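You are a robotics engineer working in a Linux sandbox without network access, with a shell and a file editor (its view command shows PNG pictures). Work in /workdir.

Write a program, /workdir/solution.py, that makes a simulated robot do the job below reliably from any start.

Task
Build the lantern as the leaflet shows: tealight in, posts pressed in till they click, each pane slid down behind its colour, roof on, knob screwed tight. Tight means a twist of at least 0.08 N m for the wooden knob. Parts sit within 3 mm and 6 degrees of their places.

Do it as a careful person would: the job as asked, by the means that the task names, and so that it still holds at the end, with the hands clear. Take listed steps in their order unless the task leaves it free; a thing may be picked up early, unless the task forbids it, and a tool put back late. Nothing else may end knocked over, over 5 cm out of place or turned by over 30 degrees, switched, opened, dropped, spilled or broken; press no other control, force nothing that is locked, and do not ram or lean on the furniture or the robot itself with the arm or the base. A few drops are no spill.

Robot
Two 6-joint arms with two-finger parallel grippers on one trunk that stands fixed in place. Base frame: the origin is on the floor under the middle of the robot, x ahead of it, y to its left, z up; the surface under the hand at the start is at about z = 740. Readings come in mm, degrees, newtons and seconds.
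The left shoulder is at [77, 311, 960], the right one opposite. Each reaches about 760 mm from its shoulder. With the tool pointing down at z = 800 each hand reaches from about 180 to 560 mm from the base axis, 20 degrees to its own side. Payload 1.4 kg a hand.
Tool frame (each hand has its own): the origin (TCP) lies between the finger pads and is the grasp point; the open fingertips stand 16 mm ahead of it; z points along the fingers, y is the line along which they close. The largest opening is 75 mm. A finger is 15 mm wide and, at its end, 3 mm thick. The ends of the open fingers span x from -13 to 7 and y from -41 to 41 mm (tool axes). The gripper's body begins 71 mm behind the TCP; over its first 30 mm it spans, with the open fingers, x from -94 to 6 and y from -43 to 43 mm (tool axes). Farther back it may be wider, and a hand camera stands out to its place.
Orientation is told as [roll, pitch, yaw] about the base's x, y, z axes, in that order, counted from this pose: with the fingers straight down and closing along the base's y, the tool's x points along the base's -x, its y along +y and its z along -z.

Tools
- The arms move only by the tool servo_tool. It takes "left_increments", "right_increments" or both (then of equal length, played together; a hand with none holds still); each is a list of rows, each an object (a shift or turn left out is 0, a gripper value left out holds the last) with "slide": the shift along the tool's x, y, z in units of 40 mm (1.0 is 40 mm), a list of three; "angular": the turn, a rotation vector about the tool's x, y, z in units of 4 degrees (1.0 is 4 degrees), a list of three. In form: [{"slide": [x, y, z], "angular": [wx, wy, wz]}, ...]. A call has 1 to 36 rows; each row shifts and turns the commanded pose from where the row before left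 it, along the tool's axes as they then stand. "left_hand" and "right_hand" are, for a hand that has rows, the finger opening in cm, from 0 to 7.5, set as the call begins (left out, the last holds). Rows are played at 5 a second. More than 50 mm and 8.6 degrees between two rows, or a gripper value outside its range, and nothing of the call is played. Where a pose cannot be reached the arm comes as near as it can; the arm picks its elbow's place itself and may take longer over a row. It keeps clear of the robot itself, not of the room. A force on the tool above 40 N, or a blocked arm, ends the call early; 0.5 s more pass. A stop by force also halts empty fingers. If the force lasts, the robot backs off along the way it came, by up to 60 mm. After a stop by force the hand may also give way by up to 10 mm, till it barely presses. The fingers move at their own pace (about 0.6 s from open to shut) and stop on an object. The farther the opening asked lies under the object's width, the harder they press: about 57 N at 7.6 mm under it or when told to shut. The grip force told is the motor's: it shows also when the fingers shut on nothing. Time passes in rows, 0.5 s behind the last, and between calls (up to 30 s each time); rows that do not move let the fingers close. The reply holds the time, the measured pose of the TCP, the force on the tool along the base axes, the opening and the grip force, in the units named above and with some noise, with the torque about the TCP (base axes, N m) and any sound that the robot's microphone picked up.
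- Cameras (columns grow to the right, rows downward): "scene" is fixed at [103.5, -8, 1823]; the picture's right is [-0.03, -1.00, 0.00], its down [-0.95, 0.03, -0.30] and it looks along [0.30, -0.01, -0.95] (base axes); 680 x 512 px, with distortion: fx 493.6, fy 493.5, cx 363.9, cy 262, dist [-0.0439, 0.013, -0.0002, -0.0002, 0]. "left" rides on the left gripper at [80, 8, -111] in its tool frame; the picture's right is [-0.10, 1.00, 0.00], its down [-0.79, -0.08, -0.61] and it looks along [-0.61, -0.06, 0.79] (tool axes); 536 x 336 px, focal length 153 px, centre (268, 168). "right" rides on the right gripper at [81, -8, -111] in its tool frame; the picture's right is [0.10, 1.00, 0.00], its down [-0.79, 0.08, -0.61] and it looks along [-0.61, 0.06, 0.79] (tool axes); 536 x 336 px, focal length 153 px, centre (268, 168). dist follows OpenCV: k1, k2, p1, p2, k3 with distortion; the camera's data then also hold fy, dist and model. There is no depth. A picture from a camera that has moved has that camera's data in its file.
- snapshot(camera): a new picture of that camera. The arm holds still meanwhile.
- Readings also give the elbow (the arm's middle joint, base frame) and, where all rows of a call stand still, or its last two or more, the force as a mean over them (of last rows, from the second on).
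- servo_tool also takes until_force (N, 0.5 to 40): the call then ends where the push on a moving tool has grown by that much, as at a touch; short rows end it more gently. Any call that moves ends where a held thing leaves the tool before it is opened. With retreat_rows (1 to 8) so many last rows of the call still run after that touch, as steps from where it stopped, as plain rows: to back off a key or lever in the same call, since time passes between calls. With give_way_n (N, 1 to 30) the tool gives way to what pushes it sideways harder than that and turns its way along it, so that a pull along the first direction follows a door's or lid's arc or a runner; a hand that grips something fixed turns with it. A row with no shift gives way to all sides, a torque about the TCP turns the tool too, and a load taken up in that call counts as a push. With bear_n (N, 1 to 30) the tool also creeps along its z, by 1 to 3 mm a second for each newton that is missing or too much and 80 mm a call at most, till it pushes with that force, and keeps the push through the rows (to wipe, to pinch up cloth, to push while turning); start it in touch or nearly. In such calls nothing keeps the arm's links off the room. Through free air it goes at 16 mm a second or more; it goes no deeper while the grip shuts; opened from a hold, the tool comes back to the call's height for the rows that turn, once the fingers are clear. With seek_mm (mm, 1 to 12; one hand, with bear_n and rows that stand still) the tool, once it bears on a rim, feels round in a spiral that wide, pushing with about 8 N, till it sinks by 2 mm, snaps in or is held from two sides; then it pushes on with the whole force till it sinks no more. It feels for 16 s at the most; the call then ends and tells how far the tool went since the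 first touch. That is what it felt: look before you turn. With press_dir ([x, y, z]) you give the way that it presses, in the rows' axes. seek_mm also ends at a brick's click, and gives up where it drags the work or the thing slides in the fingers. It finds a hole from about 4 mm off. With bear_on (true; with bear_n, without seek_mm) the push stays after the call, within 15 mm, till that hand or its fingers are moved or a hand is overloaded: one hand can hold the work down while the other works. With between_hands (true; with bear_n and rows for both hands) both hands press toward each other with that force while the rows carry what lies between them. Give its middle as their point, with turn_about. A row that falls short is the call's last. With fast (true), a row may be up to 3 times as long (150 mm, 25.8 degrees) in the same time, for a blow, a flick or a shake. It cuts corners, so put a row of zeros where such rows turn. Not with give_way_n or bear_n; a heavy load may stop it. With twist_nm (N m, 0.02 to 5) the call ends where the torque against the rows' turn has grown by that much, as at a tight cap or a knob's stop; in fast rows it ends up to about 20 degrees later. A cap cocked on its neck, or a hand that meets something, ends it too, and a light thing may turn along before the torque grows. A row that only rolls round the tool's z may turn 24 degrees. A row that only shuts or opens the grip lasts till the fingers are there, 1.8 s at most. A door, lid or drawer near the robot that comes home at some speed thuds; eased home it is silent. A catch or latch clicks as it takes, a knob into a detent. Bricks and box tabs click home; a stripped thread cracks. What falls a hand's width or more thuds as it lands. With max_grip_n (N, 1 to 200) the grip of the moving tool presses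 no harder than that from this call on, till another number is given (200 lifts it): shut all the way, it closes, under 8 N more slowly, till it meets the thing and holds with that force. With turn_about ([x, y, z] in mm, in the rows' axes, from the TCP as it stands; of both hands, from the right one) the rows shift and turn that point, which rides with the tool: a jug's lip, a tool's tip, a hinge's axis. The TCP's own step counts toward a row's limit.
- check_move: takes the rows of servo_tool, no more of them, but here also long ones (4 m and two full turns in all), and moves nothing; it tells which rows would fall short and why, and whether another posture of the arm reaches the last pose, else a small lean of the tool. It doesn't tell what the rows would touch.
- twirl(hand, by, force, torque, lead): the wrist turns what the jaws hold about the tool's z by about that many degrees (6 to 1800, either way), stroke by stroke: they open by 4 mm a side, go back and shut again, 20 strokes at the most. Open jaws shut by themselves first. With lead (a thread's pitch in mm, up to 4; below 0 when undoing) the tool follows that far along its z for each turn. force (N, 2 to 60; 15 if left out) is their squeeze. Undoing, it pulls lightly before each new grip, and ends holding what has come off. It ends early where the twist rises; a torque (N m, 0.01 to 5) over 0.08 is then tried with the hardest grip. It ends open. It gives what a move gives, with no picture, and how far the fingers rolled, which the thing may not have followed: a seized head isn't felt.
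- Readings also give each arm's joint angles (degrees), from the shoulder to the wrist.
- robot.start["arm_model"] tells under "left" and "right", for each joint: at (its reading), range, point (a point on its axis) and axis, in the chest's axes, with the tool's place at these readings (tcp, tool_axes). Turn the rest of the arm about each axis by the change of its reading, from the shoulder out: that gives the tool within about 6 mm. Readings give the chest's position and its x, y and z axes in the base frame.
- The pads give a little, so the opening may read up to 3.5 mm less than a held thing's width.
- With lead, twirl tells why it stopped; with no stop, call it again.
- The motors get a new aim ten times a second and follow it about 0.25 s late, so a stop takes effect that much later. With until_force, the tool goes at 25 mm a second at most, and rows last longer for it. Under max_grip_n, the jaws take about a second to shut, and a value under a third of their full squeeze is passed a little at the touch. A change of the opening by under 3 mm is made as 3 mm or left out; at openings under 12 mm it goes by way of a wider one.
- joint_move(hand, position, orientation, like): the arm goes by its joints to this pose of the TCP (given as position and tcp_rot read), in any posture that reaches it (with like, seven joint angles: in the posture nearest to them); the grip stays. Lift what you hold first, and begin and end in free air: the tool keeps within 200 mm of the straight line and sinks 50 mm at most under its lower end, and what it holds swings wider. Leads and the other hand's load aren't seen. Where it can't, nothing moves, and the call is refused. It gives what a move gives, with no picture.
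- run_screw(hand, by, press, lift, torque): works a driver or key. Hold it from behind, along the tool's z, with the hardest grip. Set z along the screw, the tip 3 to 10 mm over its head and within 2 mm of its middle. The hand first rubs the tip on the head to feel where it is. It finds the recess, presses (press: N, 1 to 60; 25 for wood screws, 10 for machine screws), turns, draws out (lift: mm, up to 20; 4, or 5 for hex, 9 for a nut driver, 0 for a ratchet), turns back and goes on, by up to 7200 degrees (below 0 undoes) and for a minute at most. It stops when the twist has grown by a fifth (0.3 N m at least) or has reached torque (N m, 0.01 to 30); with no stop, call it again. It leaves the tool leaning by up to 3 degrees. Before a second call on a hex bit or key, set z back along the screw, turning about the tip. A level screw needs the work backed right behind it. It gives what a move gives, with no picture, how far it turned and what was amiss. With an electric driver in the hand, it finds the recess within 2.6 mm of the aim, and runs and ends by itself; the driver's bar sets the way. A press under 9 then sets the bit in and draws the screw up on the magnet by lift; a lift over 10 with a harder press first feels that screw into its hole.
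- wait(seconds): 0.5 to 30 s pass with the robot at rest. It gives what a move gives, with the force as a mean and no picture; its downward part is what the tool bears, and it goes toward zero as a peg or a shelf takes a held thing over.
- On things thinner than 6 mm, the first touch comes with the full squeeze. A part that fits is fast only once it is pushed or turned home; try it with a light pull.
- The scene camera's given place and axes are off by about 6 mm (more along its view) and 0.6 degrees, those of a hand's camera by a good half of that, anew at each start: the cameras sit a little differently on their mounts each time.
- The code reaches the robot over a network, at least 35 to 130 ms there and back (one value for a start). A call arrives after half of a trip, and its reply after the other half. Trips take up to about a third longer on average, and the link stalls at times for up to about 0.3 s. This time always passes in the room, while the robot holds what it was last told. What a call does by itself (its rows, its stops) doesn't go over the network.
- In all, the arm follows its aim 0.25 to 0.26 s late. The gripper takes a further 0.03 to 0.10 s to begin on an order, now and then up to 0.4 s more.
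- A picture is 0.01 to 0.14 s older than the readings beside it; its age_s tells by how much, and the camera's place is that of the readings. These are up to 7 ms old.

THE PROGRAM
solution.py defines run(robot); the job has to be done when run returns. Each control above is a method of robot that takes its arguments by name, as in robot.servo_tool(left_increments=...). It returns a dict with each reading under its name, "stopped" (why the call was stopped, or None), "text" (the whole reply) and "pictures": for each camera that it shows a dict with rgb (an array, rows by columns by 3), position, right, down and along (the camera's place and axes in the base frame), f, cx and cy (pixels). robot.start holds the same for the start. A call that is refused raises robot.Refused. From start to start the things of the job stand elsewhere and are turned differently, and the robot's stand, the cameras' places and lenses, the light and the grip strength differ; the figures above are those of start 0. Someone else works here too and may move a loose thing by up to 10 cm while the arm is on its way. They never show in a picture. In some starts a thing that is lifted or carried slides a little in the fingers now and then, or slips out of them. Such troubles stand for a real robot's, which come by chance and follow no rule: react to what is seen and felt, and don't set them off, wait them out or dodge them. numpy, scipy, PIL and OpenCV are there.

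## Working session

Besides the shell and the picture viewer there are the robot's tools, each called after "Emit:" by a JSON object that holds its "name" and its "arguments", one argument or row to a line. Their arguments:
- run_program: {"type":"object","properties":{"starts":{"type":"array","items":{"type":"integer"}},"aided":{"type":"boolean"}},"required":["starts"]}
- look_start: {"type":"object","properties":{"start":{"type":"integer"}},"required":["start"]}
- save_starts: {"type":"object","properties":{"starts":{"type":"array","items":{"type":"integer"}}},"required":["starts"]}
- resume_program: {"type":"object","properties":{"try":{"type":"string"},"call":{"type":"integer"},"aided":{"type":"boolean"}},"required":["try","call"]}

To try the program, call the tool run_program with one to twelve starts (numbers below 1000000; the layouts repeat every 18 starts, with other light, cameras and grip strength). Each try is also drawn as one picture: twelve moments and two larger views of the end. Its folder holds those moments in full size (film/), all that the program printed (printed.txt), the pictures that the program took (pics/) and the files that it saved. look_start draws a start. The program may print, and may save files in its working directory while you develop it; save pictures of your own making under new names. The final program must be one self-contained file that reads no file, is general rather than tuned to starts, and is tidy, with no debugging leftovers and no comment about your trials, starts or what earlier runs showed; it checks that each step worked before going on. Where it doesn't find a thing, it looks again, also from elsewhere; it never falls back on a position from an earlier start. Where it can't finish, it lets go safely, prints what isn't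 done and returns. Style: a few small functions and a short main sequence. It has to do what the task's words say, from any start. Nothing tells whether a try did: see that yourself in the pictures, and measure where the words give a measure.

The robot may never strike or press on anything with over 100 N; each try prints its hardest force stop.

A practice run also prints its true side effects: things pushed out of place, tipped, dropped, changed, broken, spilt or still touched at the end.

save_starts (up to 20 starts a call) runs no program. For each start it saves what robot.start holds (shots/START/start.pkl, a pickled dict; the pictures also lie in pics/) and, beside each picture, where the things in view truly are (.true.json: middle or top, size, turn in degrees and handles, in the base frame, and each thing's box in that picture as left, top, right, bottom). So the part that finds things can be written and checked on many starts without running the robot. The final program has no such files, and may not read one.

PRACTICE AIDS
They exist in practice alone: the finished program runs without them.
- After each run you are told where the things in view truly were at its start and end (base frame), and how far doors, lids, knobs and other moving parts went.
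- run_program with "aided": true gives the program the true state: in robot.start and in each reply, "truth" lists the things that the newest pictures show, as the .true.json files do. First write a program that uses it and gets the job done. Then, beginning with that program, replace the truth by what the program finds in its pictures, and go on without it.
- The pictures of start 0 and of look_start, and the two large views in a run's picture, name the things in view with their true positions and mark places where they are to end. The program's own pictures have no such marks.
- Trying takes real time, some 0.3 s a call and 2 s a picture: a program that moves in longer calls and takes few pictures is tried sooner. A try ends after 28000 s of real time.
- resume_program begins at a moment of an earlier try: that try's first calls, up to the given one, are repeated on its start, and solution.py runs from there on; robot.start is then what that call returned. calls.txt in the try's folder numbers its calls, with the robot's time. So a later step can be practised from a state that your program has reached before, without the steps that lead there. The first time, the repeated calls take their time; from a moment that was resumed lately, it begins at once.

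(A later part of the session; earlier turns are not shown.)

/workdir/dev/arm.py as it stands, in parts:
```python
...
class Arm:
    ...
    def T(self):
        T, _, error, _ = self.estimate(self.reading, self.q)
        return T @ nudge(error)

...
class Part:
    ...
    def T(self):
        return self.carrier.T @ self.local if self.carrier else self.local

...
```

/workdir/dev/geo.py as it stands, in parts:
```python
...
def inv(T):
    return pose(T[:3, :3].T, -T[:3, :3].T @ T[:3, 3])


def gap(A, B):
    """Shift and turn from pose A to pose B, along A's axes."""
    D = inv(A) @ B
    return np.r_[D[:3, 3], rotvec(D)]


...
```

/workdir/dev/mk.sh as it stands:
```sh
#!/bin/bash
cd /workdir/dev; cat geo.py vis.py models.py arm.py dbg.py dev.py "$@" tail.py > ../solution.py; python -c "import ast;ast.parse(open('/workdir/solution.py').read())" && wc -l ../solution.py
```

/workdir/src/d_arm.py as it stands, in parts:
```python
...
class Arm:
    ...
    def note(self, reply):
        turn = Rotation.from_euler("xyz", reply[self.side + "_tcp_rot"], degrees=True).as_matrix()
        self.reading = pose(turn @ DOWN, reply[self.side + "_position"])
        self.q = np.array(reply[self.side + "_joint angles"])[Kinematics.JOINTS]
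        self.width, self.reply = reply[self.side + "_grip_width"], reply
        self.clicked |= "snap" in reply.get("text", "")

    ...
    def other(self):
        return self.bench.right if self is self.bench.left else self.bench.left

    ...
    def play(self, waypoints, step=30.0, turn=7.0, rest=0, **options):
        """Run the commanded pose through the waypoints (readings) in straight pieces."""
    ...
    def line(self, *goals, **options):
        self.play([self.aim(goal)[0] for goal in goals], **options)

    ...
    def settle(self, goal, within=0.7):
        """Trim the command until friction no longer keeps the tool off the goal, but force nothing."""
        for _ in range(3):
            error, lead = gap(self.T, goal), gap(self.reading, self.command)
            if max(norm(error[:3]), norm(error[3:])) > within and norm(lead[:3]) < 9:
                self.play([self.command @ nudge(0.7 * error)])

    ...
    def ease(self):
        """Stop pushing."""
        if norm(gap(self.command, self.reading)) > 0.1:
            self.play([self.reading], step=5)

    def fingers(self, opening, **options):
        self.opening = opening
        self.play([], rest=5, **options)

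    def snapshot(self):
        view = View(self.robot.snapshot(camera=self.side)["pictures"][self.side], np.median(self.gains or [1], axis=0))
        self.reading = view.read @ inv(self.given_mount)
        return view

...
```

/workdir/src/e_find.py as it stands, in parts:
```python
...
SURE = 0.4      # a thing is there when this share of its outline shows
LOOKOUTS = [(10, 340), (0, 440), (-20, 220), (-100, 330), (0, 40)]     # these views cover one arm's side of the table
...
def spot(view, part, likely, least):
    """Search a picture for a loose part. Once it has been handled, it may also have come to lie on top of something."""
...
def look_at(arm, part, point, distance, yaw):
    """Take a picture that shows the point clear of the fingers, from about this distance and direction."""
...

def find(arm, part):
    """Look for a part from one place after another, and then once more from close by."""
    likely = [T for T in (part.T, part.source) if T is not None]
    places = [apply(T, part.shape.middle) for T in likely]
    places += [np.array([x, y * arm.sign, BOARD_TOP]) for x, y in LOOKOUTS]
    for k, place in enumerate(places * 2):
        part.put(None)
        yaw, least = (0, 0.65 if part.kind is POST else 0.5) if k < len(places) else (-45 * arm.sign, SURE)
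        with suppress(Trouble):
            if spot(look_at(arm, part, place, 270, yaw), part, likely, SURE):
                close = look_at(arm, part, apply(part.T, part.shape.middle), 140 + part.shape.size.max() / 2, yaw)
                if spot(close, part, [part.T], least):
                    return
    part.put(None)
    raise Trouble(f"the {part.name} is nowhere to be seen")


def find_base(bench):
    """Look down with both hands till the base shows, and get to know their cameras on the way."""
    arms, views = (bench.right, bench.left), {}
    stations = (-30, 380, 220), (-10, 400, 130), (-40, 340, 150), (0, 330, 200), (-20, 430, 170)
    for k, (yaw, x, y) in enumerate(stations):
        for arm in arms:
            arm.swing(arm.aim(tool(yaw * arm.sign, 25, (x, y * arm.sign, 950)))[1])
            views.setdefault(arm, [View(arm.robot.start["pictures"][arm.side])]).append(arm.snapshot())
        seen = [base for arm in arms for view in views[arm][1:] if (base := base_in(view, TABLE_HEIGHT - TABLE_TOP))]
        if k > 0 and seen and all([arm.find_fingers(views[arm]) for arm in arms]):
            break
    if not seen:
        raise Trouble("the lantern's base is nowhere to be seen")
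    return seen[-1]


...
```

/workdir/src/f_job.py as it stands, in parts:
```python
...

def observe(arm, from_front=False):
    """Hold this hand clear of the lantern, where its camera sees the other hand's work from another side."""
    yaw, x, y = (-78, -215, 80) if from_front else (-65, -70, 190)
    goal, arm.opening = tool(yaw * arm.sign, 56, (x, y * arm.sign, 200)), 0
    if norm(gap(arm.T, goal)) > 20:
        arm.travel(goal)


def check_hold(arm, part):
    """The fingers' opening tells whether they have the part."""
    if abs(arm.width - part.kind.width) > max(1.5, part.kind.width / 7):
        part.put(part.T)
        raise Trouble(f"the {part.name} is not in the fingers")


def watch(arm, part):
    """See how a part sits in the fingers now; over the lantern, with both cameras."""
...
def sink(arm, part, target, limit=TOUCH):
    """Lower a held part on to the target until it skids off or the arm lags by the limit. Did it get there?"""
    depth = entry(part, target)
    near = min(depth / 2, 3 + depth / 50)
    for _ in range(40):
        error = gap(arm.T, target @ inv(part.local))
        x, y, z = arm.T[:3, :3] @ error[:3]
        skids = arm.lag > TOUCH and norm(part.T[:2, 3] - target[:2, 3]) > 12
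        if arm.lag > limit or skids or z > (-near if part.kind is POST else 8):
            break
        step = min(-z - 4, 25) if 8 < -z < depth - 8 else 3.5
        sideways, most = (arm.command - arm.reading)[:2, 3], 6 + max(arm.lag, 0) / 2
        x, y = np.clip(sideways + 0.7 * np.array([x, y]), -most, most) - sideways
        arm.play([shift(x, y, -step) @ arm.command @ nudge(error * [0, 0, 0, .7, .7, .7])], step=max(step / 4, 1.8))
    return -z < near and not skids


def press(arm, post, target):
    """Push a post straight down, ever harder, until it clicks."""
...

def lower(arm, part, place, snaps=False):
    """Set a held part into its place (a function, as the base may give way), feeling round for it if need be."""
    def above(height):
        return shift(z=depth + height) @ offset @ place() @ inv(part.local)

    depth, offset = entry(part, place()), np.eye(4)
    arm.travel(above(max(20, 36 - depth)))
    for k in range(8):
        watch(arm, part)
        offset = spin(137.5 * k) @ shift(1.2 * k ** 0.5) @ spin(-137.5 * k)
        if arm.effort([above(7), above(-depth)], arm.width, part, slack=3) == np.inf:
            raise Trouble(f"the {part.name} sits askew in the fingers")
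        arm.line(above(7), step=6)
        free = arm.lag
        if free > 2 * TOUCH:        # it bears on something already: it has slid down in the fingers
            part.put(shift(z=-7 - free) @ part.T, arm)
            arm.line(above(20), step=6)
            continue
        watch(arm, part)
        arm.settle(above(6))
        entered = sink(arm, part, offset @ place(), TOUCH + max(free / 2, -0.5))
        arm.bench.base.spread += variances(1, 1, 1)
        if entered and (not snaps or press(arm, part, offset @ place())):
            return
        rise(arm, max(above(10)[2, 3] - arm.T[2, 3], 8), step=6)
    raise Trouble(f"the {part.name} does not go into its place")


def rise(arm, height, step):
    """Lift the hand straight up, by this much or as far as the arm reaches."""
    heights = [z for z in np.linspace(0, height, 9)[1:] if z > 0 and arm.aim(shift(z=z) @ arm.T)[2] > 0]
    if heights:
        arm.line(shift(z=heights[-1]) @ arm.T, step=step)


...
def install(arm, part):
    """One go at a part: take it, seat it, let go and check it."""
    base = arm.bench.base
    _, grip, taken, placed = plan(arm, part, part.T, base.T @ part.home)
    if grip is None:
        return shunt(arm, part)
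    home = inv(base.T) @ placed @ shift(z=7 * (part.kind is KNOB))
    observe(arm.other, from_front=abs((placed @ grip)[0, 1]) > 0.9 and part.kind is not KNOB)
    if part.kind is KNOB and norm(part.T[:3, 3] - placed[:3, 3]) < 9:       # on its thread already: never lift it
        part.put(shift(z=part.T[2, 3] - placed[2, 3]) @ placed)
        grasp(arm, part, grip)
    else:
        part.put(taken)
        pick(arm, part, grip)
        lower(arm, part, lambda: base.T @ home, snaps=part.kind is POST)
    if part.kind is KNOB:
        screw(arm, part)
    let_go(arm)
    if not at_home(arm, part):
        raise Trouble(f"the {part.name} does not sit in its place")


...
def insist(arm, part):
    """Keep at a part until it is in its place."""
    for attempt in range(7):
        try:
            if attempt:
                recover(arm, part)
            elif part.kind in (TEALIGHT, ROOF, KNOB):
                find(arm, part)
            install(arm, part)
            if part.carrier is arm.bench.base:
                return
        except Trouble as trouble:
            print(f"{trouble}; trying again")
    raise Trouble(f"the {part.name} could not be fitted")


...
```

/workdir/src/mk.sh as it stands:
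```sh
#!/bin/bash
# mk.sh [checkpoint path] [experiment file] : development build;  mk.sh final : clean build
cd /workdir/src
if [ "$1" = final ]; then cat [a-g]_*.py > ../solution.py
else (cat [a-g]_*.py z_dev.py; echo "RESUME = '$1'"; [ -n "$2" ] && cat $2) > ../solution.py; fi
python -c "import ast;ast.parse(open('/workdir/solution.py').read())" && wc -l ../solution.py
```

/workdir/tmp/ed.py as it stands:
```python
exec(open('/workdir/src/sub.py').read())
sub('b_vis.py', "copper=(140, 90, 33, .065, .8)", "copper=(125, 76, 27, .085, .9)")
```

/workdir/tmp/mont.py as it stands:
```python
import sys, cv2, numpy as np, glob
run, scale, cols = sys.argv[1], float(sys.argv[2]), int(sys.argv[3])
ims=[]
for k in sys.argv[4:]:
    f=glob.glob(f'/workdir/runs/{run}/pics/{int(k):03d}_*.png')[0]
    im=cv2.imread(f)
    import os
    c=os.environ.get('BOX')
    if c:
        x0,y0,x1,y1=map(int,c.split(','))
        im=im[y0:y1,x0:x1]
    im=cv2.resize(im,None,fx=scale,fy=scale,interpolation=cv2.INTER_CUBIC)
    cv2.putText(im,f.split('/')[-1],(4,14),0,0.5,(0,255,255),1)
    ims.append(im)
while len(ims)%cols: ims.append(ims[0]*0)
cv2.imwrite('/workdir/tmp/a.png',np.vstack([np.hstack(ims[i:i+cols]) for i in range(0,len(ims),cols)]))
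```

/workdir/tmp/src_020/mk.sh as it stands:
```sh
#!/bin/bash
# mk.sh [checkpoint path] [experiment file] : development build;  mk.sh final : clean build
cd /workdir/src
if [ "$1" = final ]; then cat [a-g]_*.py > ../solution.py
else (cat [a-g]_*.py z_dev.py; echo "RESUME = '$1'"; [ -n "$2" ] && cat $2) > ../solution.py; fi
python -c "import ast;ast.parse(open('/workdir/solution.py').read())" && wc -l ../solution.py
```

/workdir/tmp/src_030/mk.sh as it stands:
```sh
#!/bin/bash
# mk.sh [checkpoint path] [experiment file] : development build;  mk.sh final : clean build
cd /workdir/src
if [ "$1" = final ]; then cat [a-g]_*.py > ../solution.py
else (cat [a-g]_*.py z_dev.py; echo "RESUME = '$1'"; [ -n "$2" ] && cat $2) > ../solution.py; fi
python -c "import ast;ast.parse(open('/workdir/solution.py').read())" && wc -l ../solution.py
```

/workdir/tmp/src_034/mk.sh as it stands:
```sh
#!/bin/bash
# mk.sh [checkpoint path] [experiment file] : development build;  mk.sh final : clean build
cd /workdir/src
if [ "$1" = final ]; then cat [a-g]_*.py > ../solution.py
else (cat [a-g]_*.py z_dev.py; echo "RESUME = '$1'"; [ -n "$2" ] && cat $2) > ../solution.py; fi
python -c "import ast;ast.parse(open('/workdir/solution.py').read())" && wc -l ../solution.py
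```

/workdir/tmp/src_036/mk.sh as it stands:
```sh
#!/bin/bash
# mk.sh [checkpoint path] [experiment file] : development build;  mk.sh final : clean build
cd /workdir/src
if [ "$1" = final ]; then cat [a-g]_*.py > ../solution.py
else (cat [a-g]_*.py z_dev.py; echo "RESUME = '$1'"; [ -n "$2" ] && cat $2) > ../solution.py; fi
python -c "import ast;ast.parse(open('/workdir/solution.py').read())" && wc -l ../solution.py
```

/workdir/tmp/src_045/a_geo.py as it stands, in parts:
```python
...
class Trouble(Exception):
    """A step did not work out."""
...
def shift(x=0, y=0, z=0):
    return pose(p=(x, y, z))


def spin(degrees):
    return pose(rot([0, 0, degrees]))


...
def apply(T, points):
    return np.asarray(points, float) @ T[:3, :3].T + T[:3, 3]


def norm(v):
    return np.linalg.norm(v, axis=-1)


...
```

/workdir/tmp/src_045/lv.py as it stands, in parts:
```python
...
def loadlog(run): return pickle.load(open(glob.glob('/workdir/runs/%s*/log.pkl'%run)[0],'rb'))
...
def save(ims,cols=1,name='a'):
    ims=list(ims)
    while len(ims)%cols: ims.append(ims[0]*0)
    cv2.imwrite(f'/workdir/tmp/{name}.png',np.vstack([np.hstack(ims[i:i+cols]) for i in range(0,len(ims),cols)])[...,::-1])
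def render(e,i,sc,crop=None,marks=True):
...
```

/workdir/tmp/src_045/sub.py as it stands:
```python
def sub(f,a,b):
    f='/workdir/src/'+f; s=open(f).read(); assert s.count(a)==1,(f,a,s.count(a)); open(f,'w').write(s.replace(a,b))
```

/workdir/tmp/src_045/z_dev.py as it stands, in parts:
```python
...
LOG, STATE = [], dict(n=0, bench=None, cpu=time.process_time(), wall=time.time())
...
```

```bash
cd /workdir/src; cat > ../tmp/x_seek.py <<'E'

def tr(arm):
    r = arm.robot.snapshot(camera="left")
    d = {t["name"].split()[-1]: t for t in r["truth"]}
    k, ro = d["knob"], d["roof"]
    return "knob %s tilt %s roof %s yaw %s tilt %s" % (np.array(k["centre"]) - ro["centre"], k["tilt"], ro["centre"], ro["yaw"], ro["tilt"])
def seek(arm, mm=5, n=5):
    down = arm.T[:3, :3].T @ [0, 0, -1]
    t0 = STATE["t"]
    r = arm.robot.servo_tool(left_increments=[{}] * 3, bear_n=n, seek_mm=mm, press_dir=down.round(3).tolist())
    arm.note(r); arm.command = arm.reading if r["stopped"] else arm.command
    return "%.0fs %s %s" % (STATE["t"] - t0, [l[-22:] for l in r["text"].split("\n") if "first touch" in l], r["stopped"])
def wobble(arm, radius=6, turns=3):
    C = arm.command
    n = 12 * turns
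    arm.play([shift(*(lambda r, a: (r * np.cos(a), r * np.sin(a)))(radius * min(1, (k + 6) / (n * .8)), k * np.pi / 6)) @ C for k in range(n)] + [C], step=7)
    return "lag %.1f" % arm.lag
def screw(arm, knob):
    home = arm.bench.base.T @ shift(z=148) @ spin(gap(arm.bench.base.T, knob.T)[5])
    print("X start", tr(arm))
    for how in (wobble, seek):
        for dx, dy in ((0, 0), (4, 0), (-4, 0), (0, 4), (0, -4), (3.5, 3.5), (-3.5, -3.5)):
            arm.ease()
            rise(arm, 12, 6)
            watch(arm, knob)
            target = shift(dx, dy) @ home
            arm.line(shift(z=10) @ target @ inv(knob.local), step=6)
            arm.settle(shift(z=9) @ target @ inv(knob.local))
            ok = sink(arm, knob, target)
            a, z = tr(arm), knob.T[2, 3]
            s = how(arm)
            print("X", how.__name__, (dx, dy), ok, "%.1f" % z, a[:30], "=>", tr(arm), "%.1f" % knob.T[2, 3], s)
    raise RuntimeError("done")
E
./mk.sh /workdir/runs/049_start203/cp_420.pkl ../tmp/x_seek.py
```

```text
1530 ../solution.py
```

Emit:
{"name": "resume_program", "arguments": {
  "try": "049_start203",
  "call": 420,
  "aided": true
}}

```text
start 203: the program ran to its end; ended at 1186 s after 552 calls; force stops 0; side effects: none; picture: runs/054_start203/film.png
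truly, at the start (base frame, mm): beeswax tealight middle [472.0, -396.0, 755.0], turned -168.0 degrees; red glass pane middle [392.0, -265.0, 798.0], turned -90.0 degrees; blue glass pane middle [492.0, -150.0, 798.0], turned -90.0 degrees; yellow glass pane middle [392.0, -155.0, 798.0], turned -90.0 degrees; green glass pane middle [492.0, -260.0, 798.0], turned -90.0 degrees; lantern roof middle [399.0, 230.0, 777.0], turned -82.0 degrees; grooved lantern post middle [503.0, 325.0, 807.0], turned -90.0 degrees; grooved lantern post middle [503.0, 265.0, 807.0], turned -90.0 degrees; grooved lantern post middle [503.0, 205.0, 807.0], turned -90.0 degrees; grooved lantern post middle [503.0, 145.0, 807.0], turned -90.0 degrees; wooden knob middle [443.0, 341.0, 762.0], turned 157.0 degrees; purple moon cloth middle [368.0, 605.0, 763.0], its own corners [[300.0, 643.0, 740.0], [287.0, 532.0, 741.0], [507.0, 514.0, 740.0], [426.0, 714.0, 740.0]], 38% lying open
truly, at the end (base frame, mm): beeswax tealight middle [435.0, 10.0, 771.0], turned -67.0 degrees; red glass pane middle [392.0, 10.0, 818.0], turned -90.0 degrees; blue glass pane middle [436.0, -33.0, 818.0], turned -180.0 degrees; yellow glass pane middle [480.0, 11.0, 818.0], turned -90.0 degrees; green glass pane middle [436.0, 54.0, 818.0], turned -180.0 degrees; lantern roof middle [194.0, 212.0, 778.0], turned -167.0 degrees; grooved lantern post middle [392.0, 54.0, 814.0], turned -90.0 degrees; grooved lantern post middle [392.0, -34.0, 814.0], turned -90.0 degrees; grooved lantern post middle [480.0, 55.0, 814.0], turned -90.0 degrees; grooved lantern post middle [480.0, -33.0, 814.0], turned -180.0 degrees; wooden knob middle [229.0, 220.0, 755.0], turned 19.0 degrees; slate lantern base middle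 [436.0, 11.0, 759.0], turned -90.0 degrees; lantern board middle [436.0, 10.0, 752.0], turned -90.0 degrees; lantern leaflet middle [669.0, 30.0, 873.0], turned -90.0 degrees
look l 130 0.84 jump [-0.  -0.7  0.5  0.5  0.2 -0. ] base [-0.1  0.9  0.3]
[970 1182s]      confirm knob [130] 0.10 (0.10 0.02) moved [ 11.4 -27.2 -10.   -3.1  -0.   -2.6] | est [-118.8  -88.   -25.9] true [-206.  210.  -14.] tilt 122
the knob is not where it was; trying again
Stopped, as the knob could not be fitted. Not fitted: knob.
[970 1182s]     swing lack 1.30 2 [-68.5  50.4 104.1]
[970 1182s]     swing lack 1.02 3 [-80.9  15.  110. ]
[970 1182s]     swing lack 0.63 3 [-90.7 -10.5 106.9]
[971 1184s]     swing l [-117.2   50.5  142.2] yaw -83 lean 25 lag [ 1.3  0.1 -1.9]
[972 1186s]     swing l [-71.3 189.9 199.2] yaw -65 lean 55 lag [-1.4 -0.  -0.7]
[972 1186s] END cpu 87 wall 1470
```

```bash
cd /workdir; grep "^X" runs/054_start203/printed.txt; tail -12 runs/054_start203/printed.txt | cut -c1-200 | grep -v "^ *$"
```

```text
X start knob [ 0.  0. 42.] tilt 0 roof [436.0, 10.0, 891.0] yaw -90.0 tilt 0
X wobble (0, 0) True 146.8 knob [ 0.  0. 42.] tilt 0 roof => knob [ 0.  0. 42.] tilt 0 roof [436.0, 9.0, 891.0] yaw -90.0 tilt 0 146.9 lag 7.7
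X wobble (4, 0) True 148.4 knob [ 1.  0. 43.] tilt 2 roof => knob [ 0.  0. 42.] tilt 0 roof [437.0, 9.0, 891.0] yaw -90.0 tilt 0 147.2 lag 4.5
X wobble (-4, 0) True 147.5 knob [-1.  0. 42.] tilt 1 roof => knob [ 0.  0. 42.] tilt 0 roof [435.0, 9.0, 891.0] yaw -90.0 tilt 0 146.8 lag 6.9
X wobble (0, 4) True 146.2 knob [ 0.  0. 42.] tilt 0 roof => knob [ 0.  0. 42.] tilt 0 roof [436.0, 11.0, 891.0] yaw -90.0 tilt 0 146.5 lag 8.0
X wobble (0, -4) True 147.3 knob [ 0.  0. 42.] tilt 0 roof => knob [ 0.  0. 42.] tilt 0 roof [437.0, 9.0, 891.0] yaw -90.0 tilt 0 147.0 lag 6.7
X wobble (3.5, 3.5) True 148.3 knob [ 1.  0. 43.] tilt 2 roof => knob [ 0.  0. 43.] tilt 0 roof [437.0, 10.0, 891.0] yaw -90.0 tilt 0 147.5 lag 4.7
X wobble (-3.5, -3.5) True 147.4 knob [-1.  0. 43.] tilt 1 roof => knob [ 0.  0. 42.] tilt 0 roof [435.0, 9.0, 891.0] yaw -90.0 tilt 0 146.7 lag 7.3
X seek (0, 0) True 146.9 knob [ 0.  0. 42.] tilt 0 roof => knob [ 1.  0. 43.] tilt 0 roof [436.0, 11.0, 891.0] yaw -90.0 tilt 0 145.1 17s ['uch: [-0.1, 2.2, -0.9]'] None
X seek (4, 0) False 149.7 knob [ 1.  2. 43.] tilt 4 roof => knob [ 1.  3. 42.] tilt 4 roof [438.0, 26.0, 894.0] yaw -88.0 tilt 4 145.9 17s ['uch: [-1.9, 2.4, -3.0]'] None
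X seek (-4, 0) False 145.6 knob [ 1.  4. 43.] tilt 5 roof => knob [-1. -1. 43.] tilt 2 roof [436.0, 105.0, 897.0] yaw -44.0 tilt 2 149.7 17s ['uch: [-4.2, -0.9, 3.1]'] None
X seek (0, 4) False 162.3 knob [12.  5. 40.] tilt 19 roo => knob [ 7.  4. 42.] tilt 10 roof [421.0, 41.0, 905.0] yaw 16.0 tilt 10 156.6 14s ['ch: [-9.4, -2.4, -6.6]'] stopped in row 3 (left hand): it sank and bears again, or is held from two sides; the commanded pose is now the measured one
X seek (0, -4) False 152.5 knob [ 4.  1. 42.] tilt 6 roof => knob [ 1.  2. 42.] tilt 2 roof [424.0, 6.0, 898.0] yaw 31.0 tilt 2 147.7 17s ['uch: [-9.2, 0.4, -3.9]'] None
X seek (3.5, 3.5) True 149.0 knob [ 1.  1. 42.] tilt 2 roof => knob [ 1.  0. 42.] tilt 2 roof [419.0, 12.0, 897.0] yaw 45.0 tilt 1 152.6 17s ['uch: [-5.2, 1.0, -1.0]'] None
[969 1182s]     swing l [-135.2  -59.4   30.8] yaw -102 lean 3 lag [-2.2 -0.  -0.8]
[970 1182s]     look l 130 0.84 jump [-0.  -0.7  0.5  0.5  0.2 -0. ] base [-0.1  0.9  0.3]
[970 1182s]      confirm knob [130] 0.10 (0.10 0.02) moved [ 11.4 -27.2 -10.   -3.1  -0.   -2.6] | est [-118.8  -88.   -25.9] true [-206.  210.  -14.] tilt 122
the knob is not where it was; trying again
Stopped, as the knob could not be fitted. Not fitted: knob.
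[970 1182s]     swing lack 1.30 2 [-68.5  50.4 104.1]
[970 1182s]     swing lack 1.02 3 [-80.9  15.  110. ]
[970 1182s]     swing lack 0.63 3 [-90.7 -10.5 106.9]
[971 1184s]     swing l [-117.2   50.5  142.2] yaw -83 lean 25 lag [ 1.3  0.1 -1.9]
[972 1186s]     swing l [-71.3 189.9 199.2] yaw -65 lean 55 lag [-1.4 -0.  -0.7]
[972 1186s] END cpu 87 wall 1470 
```

```bash
cd /workdir; cat > solution.py <<'E'
import numpy as np
from scipy.spatial.transform import Rotation
DOWN=np.diag([-1.,1,-1])
def show(tag, r, s="left"):
    print(tag, r.get(s+"_position"), r.get(s+"_tcp_rot"), r.get(s+"_wrist_force"), r.get(s+"_wrist_torque"), r.get(s+"_grip_width"), r.get("stopped"))
def truth(robot, cam):
    r = robot.snapshot(camera=cam)
    print([(t["centre"], t["tilt"]) for t in r["truth"] if "knob" in t["name"] or "roof" in t["name"]])
def run(robot):
    r = robot.start
    show("start", r)
    R = Rotation.from_euler("xyz", r["left_tcp_rot"], degrees=True).as_matrix() @ DOWN
    for radius in (3, 4.5, 6):
        pts = [np.zeros(3)] + [radius * np.array([np.cos(a), np.sin(a), 0]) for a in np.radians(np.arange(0, 361, 30))] + [np.zeros(3)]
        r = robot.servo_tool(left_increments=[{"slide": (R.T @ d / 40).tolist()} for d in np.diff(pts, axis=0)])
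        show("wobble %s" % radius, r)
        truth(robot, "left")
E
```

```text
(no output)
```

Emit:
{"name": "resume_program", "arguments": {
  "try": "048_start203",
  "call": 438,
  "aided": true
}}

```text
start 203: the program ran to its end; ended at 499 s after 6 calls; force stops 0; side effects: lantern knob is still touched; picture: runs/055_start203/film.png
truly, at the start (base frame, mm): beeswax tealight middle [472.0, -396.0, 755.0], turned -168.0 degrees; red glass pane middle [392.0, -265.0, 798.0], turned -90.0 degrees; blue glass pane middle [492.0, -150.0, 798.0], turned -90.0 degrees; yellow glass pane middle [392.0, -155.0, 798.0], turned -90.0 degrees; green glass pane middle [492.0, -260.0, 798.0], turned -90.0 degrees; lantern roof middle [399.0, 230.0, 777.0], turned -82.0 degrees; grooved lantern post middle [503.0, 325.0, 807.0], turned -90.0 degrees; grooved lantern post middle [503.0, 265.0, 807.0], turned -90.0 degrees; grooved lantern post middle [503.0, 205.0, 807.0], turned -90.0 degrees; grooved lantern post middle [503.0, 145.0, 807.0], turned -90.0 degrees; wooden knob middle [443.0, 341.0, 762.0], turned 157.0 degrees; purple moon cloth middle [368.0, 605.0, 763.0], its own corners [[300.0, 643.0, 740.0], [287.0, 532.0, 741.0], [507.0, 514.0, 740.0], [426.0, 714.0, 740.0]], 38% lying open
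truly, at the end (base frame, mm): red glass pane middle [392.0, 10.0, 818.0], turned -90.0 degrees; blue glass pane middle [436.0, -34.0, 818.0], turned -180.0 degrees; lantern roof middle [436.0, 9.0, 891.0], turned 0.0 degrees; grooved lantern post middle [391.0, 54.0, 814.0], turned -90.0 degrees; grooved lantern post middle [391.0, -34.0, 814.0], turned -90.0 degrees; grooved lantern post middle [479.0, -34.0, 814.0], turned 180.0 degrees; wooden knob middle [436.0, 9.0, 933.0], turned -163.0 degrees; slate lantern base middle [435.0, 10.0, 759.0], turned -90.0 degrees; lantern board middle [435.0, 10.0, 752.0], turned -90.0 degrees; lantern leaflet middle [669.0, 30.0, 873.0], turned -90.0 degrees
start [433.0, 7.2, 931.5] [-86.7, -87.3, 102.8] [-1.2, 0.6, 6.1] [0.05, 0.1, -0.02] 25.0 None
wobble 3 [434.0, 5.7, 932.0] [-88.6, -87.0, 104.6] [2.7, -3.5, 2.6] [0.05, 0.03, -0.01] 25.0 None
[([435.0, 10.0, 891.0], 0), ([440.0, 9.0, 936.0], 3)]
wobble 4.5 [433.8, 3.6, 932.1] [-85.9, -86.9, 101.2] [3.0, -3.3, 3.9] [0.1, 0.03, 0.0] 25.0 None
[([435.0, 10.0, 891.0], 0), ([440.0, 8.0, 936.0], 3)]
wobble 6 [432.1, 7.2, 929.2] [-74.5, -88.2, 90.8] [-1.9, -2.9, 2.2] [0.15, -0.01, 0.06] 25.0 None
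[([436.0, 9.0, 891.0], 0), ([436.0, 9.0, 933.0], 0)]
```

```bash
cd /workdir; for r in 045_start89 045_start90 045_start93 045_start97 049_start203 041_start66; do grep "watch knob \[[0-9]*, " runs/$r/printed.txt | tail -1 | cut -c1-120; done; cat > tmp/kv.py <<'E'
import sys,re
sys.argv=['x']
exec(open('/workdir/src/lv.py').read())
ims=[]
for r in "045_start89 045_start90 045_start93 045_start97 049_start203 041_start66".split():
    a,b=re.findall(r'watch knob \[(\d+), (\d+)\]',open(f'/workdir/runs/{r}/printed.txt').read())[-1]
    log=loadlog(r)
    ims.append(render(log[int(b)],int(b),4,50))
save(ims,3)
E
python tmp/kv.py
```

```text
[482 577s]      watch knob [133, 134] 0.78 (0.78 0.78) moved [-0.1 -0.2  0.1  0.   0.2 -0. ] | est [  0.8  -1.3 175.2] t
[438 498s]      watch knob [122, 123] 0.80 (0.80 0.80) moved [-0.   0.   0.1 -0.  -0.  -0. ] | est [ -1.7  -0.2 175.2] t
[469 566s]      watch knob [130, 131] 0.57 (0.57 0.63) moved [-0.2  0.  -0.   0.  -0.2 -0. ] | est [ -0.6  -1.6 176.1] t
[443 490s]      watch knob [122, 123] 0.76 (0.76 0.83) moved [-0.  -0.   0.1  0.  -0.1  0. ] | est [  0.7  -2.  175.1] t
[442 490s]      watch knob [122, 123] 0.67 (0.67 0.68) moved [-0.1 -0.1 -0.   0.   0.1 -0. ] | est [  0.   -1.1 174.4] t
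[472 562s]      watch knob [130, 131] 0.78 (0.78 0.81) moved [-0.3 -0.1  0.4  0.   0.1 -0. ] | est [  0.7  -0.1 176.2] t
```

View /workdir/tmp/a.png

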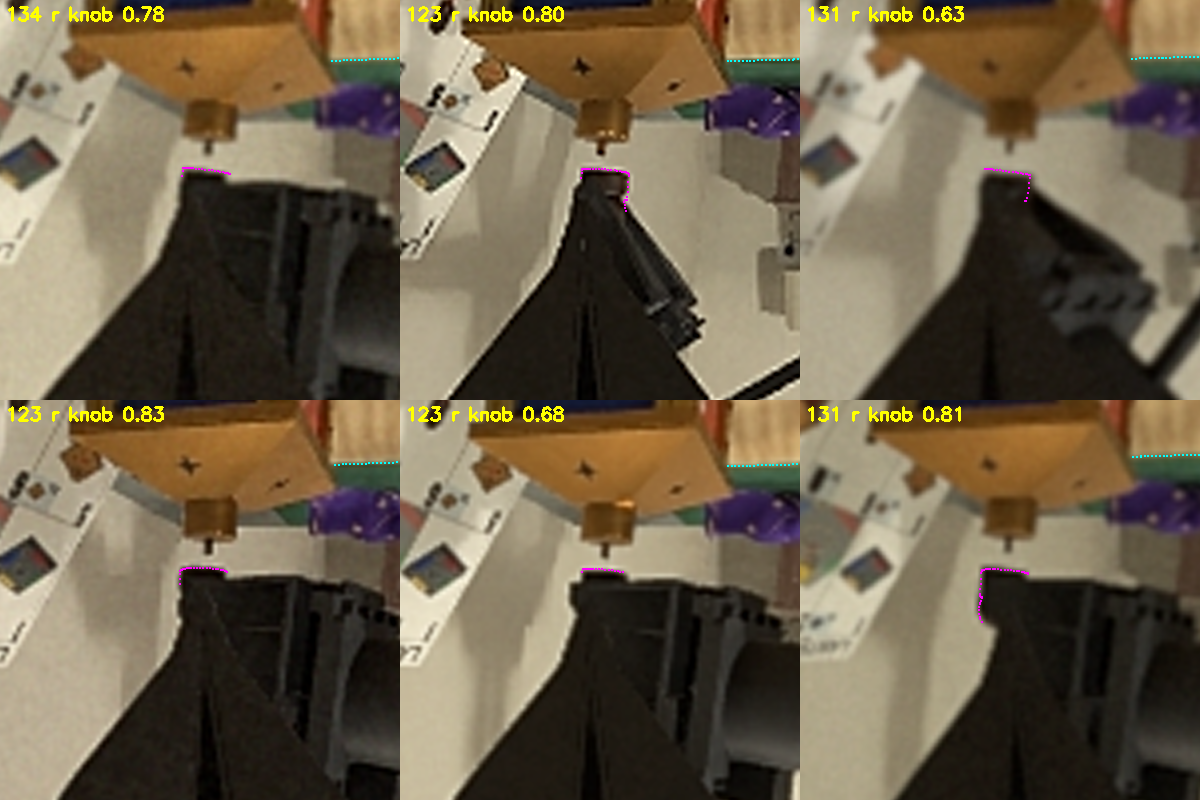

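```bash
cd /workdir; python tmp/mont.py 048_start203 0.6 5 497 499 502 506 509 511 513 515 517 519 521 523 525 527 529 533 536 538 540 542 545 550 553 555 557
```

```text
(no output)
```

View /workdir/tmp/a.png

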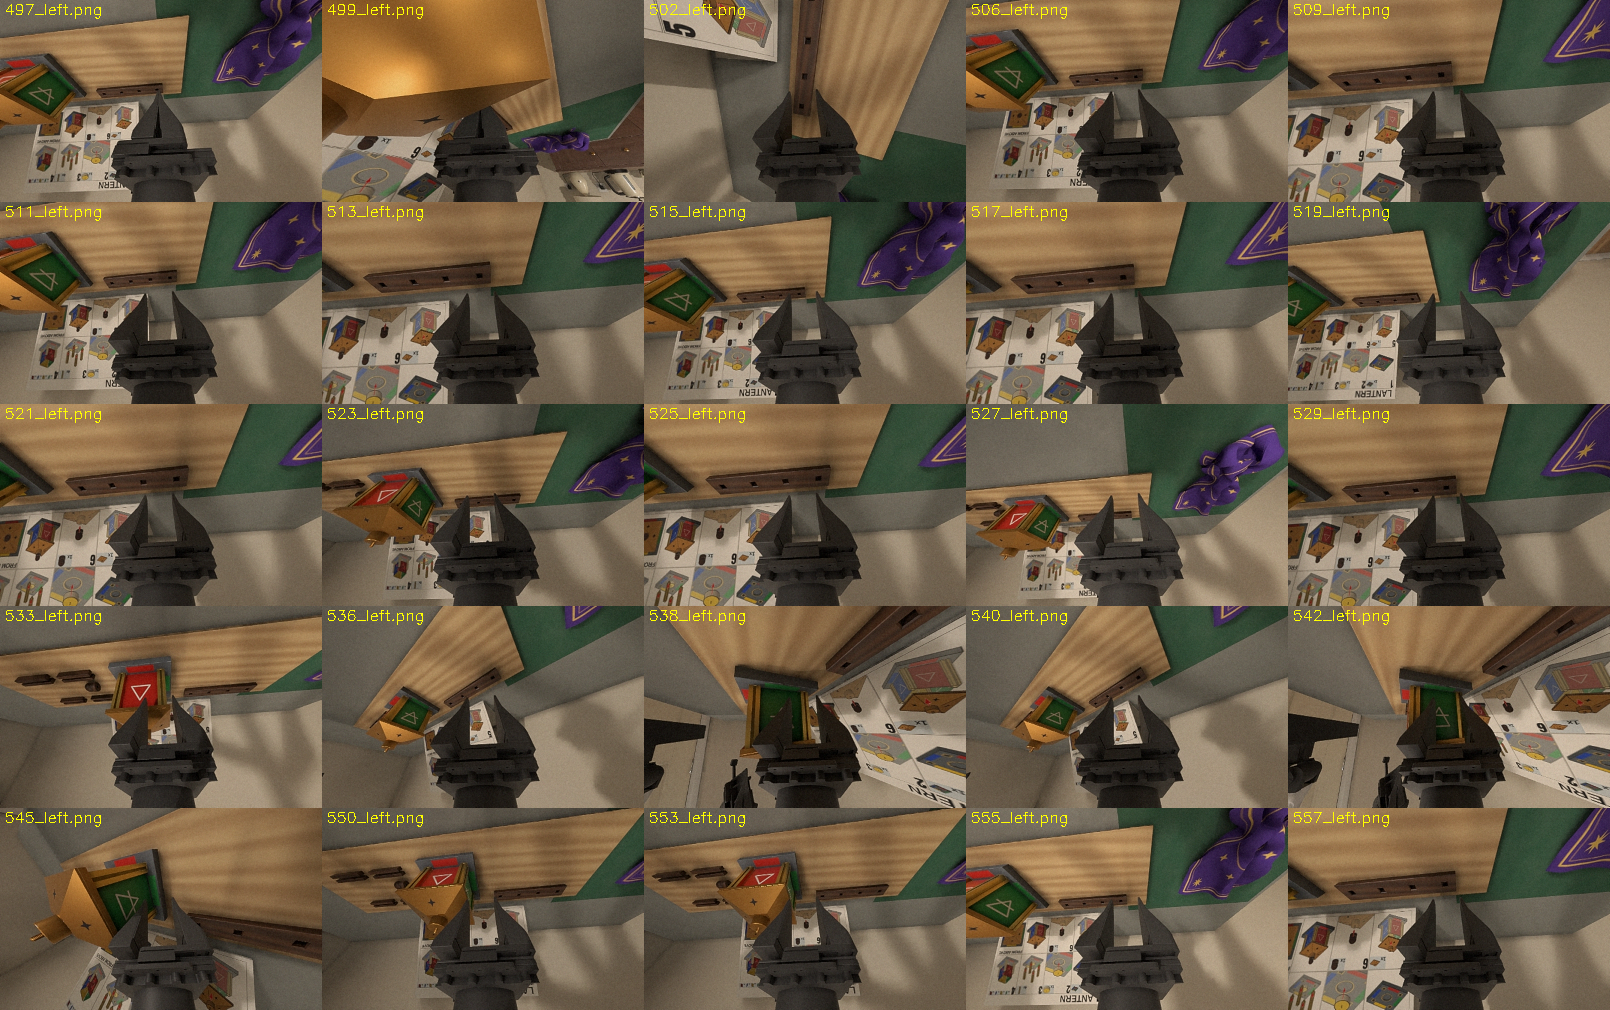

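```bash
cd /workdir/src; cat b_vis.py
```

```text
# ------------------------------------------------------------------ shapes and pictures

# Each material's red, green and blue, and how far its hue and its brightness may stray.
COLOURS = {name: np.array(values) for name, values in dict(
    red=(145, 35, 27, .15, .8), green=(43, 105, 52, .10, .8), blue=(38, 58, 125, .12, .8),
    yellow=(175, 137, 20, .09, .7), slate=(92, 92, 90, .05, .7), inlay=(205, 165, 100, .05, .5),
    wood=(150, 116, 75, .05, .6), shaded_wood=(110, 85, 55, .06, 1.1), walnut=(48, 33, 22, .09, .75),
    brass=(120, 85, 26, .075, .9), copper=(125, 76, 27, .085, .9), wax=(185, 152, 58, .055, .8),
    finger=(38, 36, 33, .07, .75)).items()}


def edge_samples(hull, step):
    """Along a convex hull's edges: place, step to the next sample and the normals of the two faces."""
    for face, others in enumerate(hull.neighbors):
        for corner, other in enumerate(others):
            n1, n2 = hull.equations[[face, other], :3]
            if face < other and n1 @ n2 < 0.9999:
                a, b = hull.points[np.delete(hull.simplices[face], corner)]
                n = min(int(np.ceil(norm(b - a) / step - 0.07)), 50)
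                yield from (np.concatenate([a + (b - a) * (k + .5) / n, (b - a) / n, n1, n2]) for k in range(n))


class Shape:
    """Convex pieces (points, colour, kind) with samples along their edges.

    A "body" shows its outline and hides what is behind it; a "patch" is flat paint,
    a "line" a thin painted line, and a "block" only hides and stands in the way.
    """

    def __init__(self, *pieces, step=3.0, glare=0.0, plain=False, swell=0.3):
        self.solids, drawn, rim = [], [], []
        self.swell = swell      # by about this many pixels, blur and shine may set its outline off all round
        self.plain = plain      # all of one colour: no edge shows against the shape itself
        self.glare = glare      # a shiny face that is seen more flatly than this only mirrors the room
        for points, colour, kind in pieces:
            solid = kind in ("body", "block")
            hull = ConvexHull(points if solid else np.vstack([points, points + [0, 0, 0.01]]))
            samples = list(edge_samples(hull, step))
            if solid:
                self.solids.append(np.unique(hull.equations.round(4), axis=0))
                rim += [*points, *[s[:3] for s in samples[::2]]]
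            if kind != "block":
                drawn += [np.r_[s, points.mean(0), COLOURS[colour], kind == "line"] for s in samples]
        drawn, self.rim = np.reshape(drawn, (-1, 21)), np.array(rim)
        self.point, self.along, self.n1, self.n2, self.inside = np.split(drawn[:, :15], 5, axis=1)
        self.colour, self.line = drawn[:, 15:20], drawn[:, 20] > 0
        self.middle, self.size = (self.rim.max(0) + self.rim.min(0)) / 2, np.ptp(self.rim, axis=0)

    def hides(self, eye, points):
        """Which points lie behind this shape, seen from the eye (all in the shape's frame)."""
        hidden, end = np.zeros(len(points), bool), 1 - 3 / norm(points - eye)
        for planes in self.solids:
            rate = (points - eye) @ planes[:, :3].T + 1e-9
            t = -(planes[:, :3] @ eye + planes[:, 3] + 0.05) / rate
            hidden |= np.where(rate < 0, t, 0).max(1).clip(0) < np.minimum(np.where(rate > 0, t, 1).min(1), end)
        return hidden

    def distance(self, points, far=60.0):
        """About how near the nearest of the points comes; below 0 it is inside."""
        points = points[(np.abs(points - self.middle) < self.size / 2 + far).all(1)]
        if not len(points):
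            return far
        return min((points @ planes[:, :3].T + planes[:, 3]).max(1).min() for planes in self.solids)


def clearance(a, A, b, B):
    """The gap between shape a at pose A and shape b at pose B."""
    return min(b.distance(apply(inv(B) @ A, a.rim)), a.distance(apply(inv(A) @ B, b.rim)))


def likeness(rgb, colour):
    """1 where a pixel has this material's hue, in light or shade; towards 0 elsewhere."""
    total, wanted = rgb.sum(-1) + 15, colour[..., :3].sum(-1) + 15
    hue = norm((rgb + 5) / total[..., None] - (colour[..., :3] + 5) / wanted[..., None])
    return 1 / (1 + (hue / colour[..., 3]) ** 4 + (np.log(total / wanted) / colour[..., 4]) ** 4)


class View:
    """One picture of a hand's camera: "read" is the camera's pose as told, T its true pose in the kit's frame."""

    def __init__(self, picture, gain=1.0):
        self.rgb = (picture["rgb"] * gain).astype(np.float32)
        self.light = ((self.rgb / 255 + 0.055) / 1.055) ** 2.4
        self.f, self.centre = picture["f"], np.array([picture["cx"], picture["cy"]]) - 0.5
        axes = np.array([picture["right"], picture["down"], picture["along"]]).T
        self.read = pose(Rotation.from_matrix(axes).as_matrix(), picture["position"])
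        self.T, self.blockers, self.maps = self.read, [], {}

    def pixels(self, points):
        return points[..., :2] / np.maximum(points[..., 2:], 1.0) * self.f + self.centre

    def sample(self, image, uv):
        flat = uv.reshape(-1, uv.shape[-2], 2).astype(np.float32)
        out = cv2.remap(image, flat[..., 0], flat[..., 1], cv2.INTER_LINEAR, borderMode=cv2.BORDER_REPLICATE)
        return out.reshape(uv.shape[:-1] + image.shape[2:])

    def like(self, colour):
        """The picture's likeness to a material, a little blurred."""
        if tuple(colour) not in self.maps:
            self.maps[tuple(colour)] = cv2.GaussianBlur(likeness(self.rgb, colour).astype(np.float32), (0, 0), 1)
        return self.maps[tuple(colour)]

    def shows(self, points, but=None):
        """Which points (camera frame) are in the picture and not behind a known thing."""
        uv = self.pixels(points)
        seen = (points[:, 2] > 20) & (uv > 3).all(1) & (uv < np.array(self.rgb.shape[1::-1]) - 4).all(1)
        for owner, shape, T in self.blockers:
            if owner is not but and seen.any():
                back = inv(T)
                seen[seen] = ~shape.hides(back[:3, 3], apply(back, points[seen]))
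        return seen

    def mask(self, points):
        """Look for no edges in front of these points (kit frame)."""
        points = apply(inv(self.T), points)
        self.blockers.append((self, Shape((np.vstack([0.2 * points, 0.3 * points]), None, "block")), np.eye(4)))

    def outline(self, shape, T, owner):
        """The shape's visible outline samples at pose T (camera frame): index, inward normal, weight."""
        eye = inv(T)[:3, 3]
        ray = unit(shape.point - eye)
        index = np.flatnonzero(((ray * shape.n1).sum(1) + shape.glare) * ((ray * shape.n2).sum(1) + shape.glare) < 0)
        index = index[self.shows(apply(T, shape.point[index]), owner) & ~shape.hides(eye, shape.point[index])]
        if shape.plain:
            across = unit(np.cross(ray[index], shape.along[index]))
            across *= np.sign((across * (shape.point - shape.inside)[index]).sum(1))[:, None]
            index = index[~shape.hides(eye, eye + 3 * (shape.point[index] + across - eye))]
        point, along = apply(T, shape.point[index]), shape.along[index] @ T[:3, :3].T
        step = self.pixels(point + along / 2) - self.pixels(point - along / 2)
        normal = unit(step[:, ::-1] * [1, -1])
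        inward = self.pixels(point + unit(apply(T, shape.inside[index]) - point)) - self.pixels(point)
        return index, normal * np.sign((normal * inward).sum(1))[:, None], np.minimum(norm(step) / 3, 1)

    def edges(self, uv, normal, colour, line, reach):
        """How far along each normal the piece's edge lies, and how clearly it shows (0 to 1)."""
        s = np.arange(-reach - 2.5, reach + 2.51, 0.5)
        at = uv[:, None] + s[:, None] * normal[:, None]
        light, like = self.sample(self.light, at), likeness(self.sample(self.rgb, at), colour[:, None])
        level = light[:, 4:-4]
        step = norm(light[:, 6:-2] - light[:, 2:-6])
        ridge = (level - (light[:, 7:-1] + light[:, 1:-7]) / 2).sum(2)
        size = np.where(line[:, None], ridge, step)
        fits = np.where(line[:, None], 1, like[:, 8:] * (1 - 0.8 * like[:, :-8]))
        score = (fits * np.clip(size / (norm(level) + 0.01), 0, 0.5) * np.exp(-.5 * (s[4:-4] / reach) ** 2))[:, 1:-1]
        score *= (size[:, 1:-1] >= size[:, :-2]) & (size[:, 1:-1] >= size[:, 2:])
        k, i = score.argmax(1) + 1, np.arange(len(uv))
        a, b, c = size[i, k - 1], size[i, k], size[i, k + 1]
        offset = s[k + 4] + 0.25 * np.clip((a - c) / np.minimum(a - 2 * b + c, -1e-9), -1, 1)
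        return offset, np.clip((score.max(1) - 0.03) / 0.15, 0, 1)


def fit(terms, prior, x, reaches=(4, 3, 2, 1.5, 1.5), doubt=0.0):
    """Move parameters x until the outlines lie on the pictures' edges.

    terms(x) lists (view, shape, pose in the camera, owner); prior is the covariance of x.
    One more parameter lets all outlines swell or shrink a little.
    Returns x, its covariance and the share of the outline that was found, less a little for an unlikely x.
    """
    known, x = np.linalg.inv(block_diag(prior, terms(x)[0][1].swell ** 2)), np.r_[x, 0]
    for reach in reaches:
        moved = [terms(x[:-1] + 0.01 * e) for e in np.eye(len(prior))]
        rows = [np.zeros((0, len(x) + 3))]
        for n, (view, shape, T, owner) in enumerate(terms(x[:-1])):
            index, normal, weight = view.outline(shape, T, owner)
            if len(index):
                point = shape.point[index]
                uv = view.pixels(apply(T, point))
                offset, clear = view.edges(uv, normal, shape.colour[index], shape.line[index], reach)
                slope = [((view.pixels(apply(m[n][2], point)) - uv) * normal).sum(1) / 0.01 for m in moved]
                filled = ~shape.line[index]
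                rows.append(np.c_[offset - x[-1] * filled, clear, weight, np.array(slope).T, filled])
        rows = np.vstack(rows)
        (offset, clear, weight), J, dx = rows[:, :3].T, rows[:, 3:], np.zeros(len(x))
        for scale in (2, 1.5, 1, 1, 1, 1):
            w = clear * weight / (1 + ((offset - J @ dx) / (scale * reach / 4.5)) ** 2) / 0.5 ** 2
            information = J.T @ (J * w[:, None]) + known
            dx = np.linalg.solve(information, J.T @ (w * offset) - known @ x)
        x = x + dx
    found = weight * np.minimum(1.3 * clear, 1) * (np.abs(offset - J @ dx) < 0.8)
    share = found.sum() / (weight.sum() + 3) - max(x @ known @ x - 6, 0) * doubt
    return x[:-1], np.linalg.inv(information)[:-1, :-1], share


def search(view, shape, T, candidates, owner):
    """How well each candidate pose (camera frame, turned much like T) has the shape's colours inside its outline."""
    index, normal, weight = view.outline(shape, T, owner)
    keep = np.flatnonzero(~shape.line[index])
    keep = keep[::1 + len(keep) // 150]
    index, normal, weight = index[keep], normal[keep], weight[keep]
    uv = view.pixels(shape.point[index] @ candidates[:, :3, :3].transpose(0, 2, 1) + candidates[:, None, :3, 3])
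    score = np.zeros(len(candidates))
    for colour in np.unique(shape.colour[index], axis=0):
        own = (shape.colour[index] == colour).all(1)
        inside, outside = (view.sample(view.like(colour), uv[:, own] + side * normal[own]) for side in (2, -2))
        score += (inside - outside).clip(0) @ weight[own]
    return score / (weight.sum() + 3)
```

```bash
cd /workdir/src; cp -r /workdir/src /workdir/tmp/src_048; python - <<'E'
exec(open('/workdir/src/sub.py').read())
sub('f_job.py','''    near = min(depth / 2, 3 + depth / 50)
''','''    near = min(depth / 2, 3.2) if depth < 50 else 40    # a pane that binds deep in its grooves slides home once let go
''')
sub('f_job.py','''def lower(arm, part, place, snaps=False):
    """Set a held part into its place (a function, as the base may give way), feeling round for it if need be."""''','''def wiggle(arm, knob, target):
    """Bear down in ever wider circles, so that a knob that stands on the stud's tip drops over it."""
    circles = [spin(a) @ shift(4 + a / 300) @ spin(-a) for a in range(0, 1050, 30)]
    arm.play([move @ arm.command for move in [*circles, np.eye(4)]], step=9)
    return knob.T[2, 3] - target[2, 3] < 1.5


def lower(arm, part, place, seat=None):
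    """Set a held part into its place (a function, as the base may give way), feeling round for it if need be."""''')
sub('f_job.py','''(not snaps or press(arm, part, offset @ place()))''','''(not seat or seat(arm, part, offset @ place()))''')
sub('f_job.py','''snaps=part.kind is POST)''','''press if part.kind is POST else wiggle if part.kind is KNOB else None)''')
sub('f_job.py','''    if part.kind is KNOB and norm(part.T[:3, 3] - placed[:3, 3]) < 9: ''','''    if part.kind is KNOB:
        arm.other.fingers(75)       # shut, they would hide the knob from their camera
    if part.kind is KNOB and norm(part.T[:3, 3] - placed[:3, 3]) < 9: ''')
sub('f_job.py','''    """Keep at a part until it is in its place."""''','''    """Keep at a part until it is in its place. If it has rolled over to the other arm's side, that arm takes over."""''')
sub('f_job.py','''                find(arm, part)
            install(arm, part)''','''                find(arm, part)
            arm = arm if on_side(arm, part.T[:3, 3]) else arm.other
            observe(arm.other)
            install(arm, part)''')
old=open('f_job.py').read()
i=old.index('def observe('); j=old.index('def check_hold(')
obs=old[i:j]
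sub('f_job.py',obs,'')
s=open('e_find.py').read()
i=s.index('def find(arm, part):'); j=s.index('def find_base(')
sub('e_find.py',s[i:j],obs+'''def on_side(arm, point):
    """Is the point on this arm's side of the table, or at the lantern between the sides?"""
    return point[1] * arm.sign > -75


def seek(arm, part, likely, yaw, least):
    """Look for a part from one place after another, and then once more from close by. Was it found?"""
    places = [apply(T, part.shape.middle) for T in likely if on_side(arm, T[:3, 3])]
    for place in places + [np.array([x, y * arm.sign, BOARD_TOP]) for x, y in LOOKOUTS]:
        with suppress(Trouble):
            if spot(look_at(arm, part, place, 270, yaw), part, likely, SURE):
                close = look_at(arm, part, apply(part.T, part.shape.middle), 140 + part.shape.size.max() / 2, yaw)
                if spot(close, part, [part.T], least):
                    return True
        part.put(None)
    return False


def find(arm, part):
    """Search this arm's side and, for a part that may have fallen, the other side too; then again, from elsewhere."""
    likely = [T for T in (part.T, part.source) if T is not None]
    part.put(None)
    for yaw, least in ((0, 0.65 if part.kind is POST else 0.5), (-45, SURE)):
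        for seeker in [arm] if part.source is None else [arm, arm.other]:
            observe(seeker.other)
            if seek(seeker, part, likely, yaw * seeker.sign, least):
                return
    raise Trouble(f"the {part.name} is nowhere to be seen")


''')
E
cat ../tmp/x_drop.py; cat ../tmp/x_post.py; awk 'length>120' [a-g]_*.py
```

```text
# drops parts on purpose, to exercise the recovery
_pick, DROPS = pick, {}
def pick(arm, part, grip):
    _pick(arm, part, grip)
    if not DROPS:
        DROPS["rng"] = rng = np.random.default_rng(int(abs(arm.robot.start["left_position"][0] * 1000 + arm.robot.start["right_position"][2] * 10)))
        DROPS["todo"] = [0, int(rng.integers(1, 5)), 9, 10]
    k, rng = arm.bench.parts.index(part), DROPS["rng"]
    if k in DROPS["todo"]:
        DROPS["todo"].remove(k)
        way = np.r_[unit(-part.T[:2, 3]) * rng.uniform(0, 30), rng.uniform(5, 25)] * [k not in (1, 2, 3, 4), k not in (1, 2, 3, 4), 1]
        if k in (1, 2, 3, 4): way[:2] = rng.normal(size=2) * 8
        with suppress(Trouble):
            arm.line(shift(*way) @ arm.T)
        say("DROP", part.name, part.T[:3, 3])
        arm.fingers(min(arm.width + 20, 75))
        raise Trouble("dropped on purpose")
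_insist = insist
def insist(arm, part):
    try:
        _insist(arm, part)
    except Trouble as t:
        say("GAVE UP", t)
        if part.kind in (POST, ROOF): raise

# drops one post on purpose somewhere on its way, to exercise the recovery
_pick, DROPS = pick, {}
def pick(arm, part, grip):
    _pick(arm, part, grip)
    if not DROPS:
        DROPS["rng"] = rng = np.random.default_rng(int(abs(arm.robot.start["left_position"][0] * 1000 + arm.robot.start["right_position"][2] * 10)))
        DROPS["todo"] = [int(rng.integers(1, 5))]
    k, rng = arm.bench.parts.index(part), DROPS["rng"]
    if k in DROPS["todo"]:
        DROPS["todo"].remove(k)
        way = (part.home[:3, 3] + [0, 0, 45] - part.T[:3, 3]) * rng.uniform(0.05, 0.8)
        with suppress(Trouble):
            arm.travel(shift(*way) @ arm.T)
        say("DROP", part.name, part.T[:3, 3])
        arm.fingers(min(arm.width + 20, 75))
        raise Trouble("dropped on purpose")
DONE = []
def _early(arm, part):
    if DROPS and not DROPS["todo"] and part.kind is not POST or DROPS and not DROPS["todo"] and arm.bench.parts[arm.bench.parts.index(part) - 1].carrier: raise RuntimeError("enough")
wrap(G, "insist", None, _early)
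```

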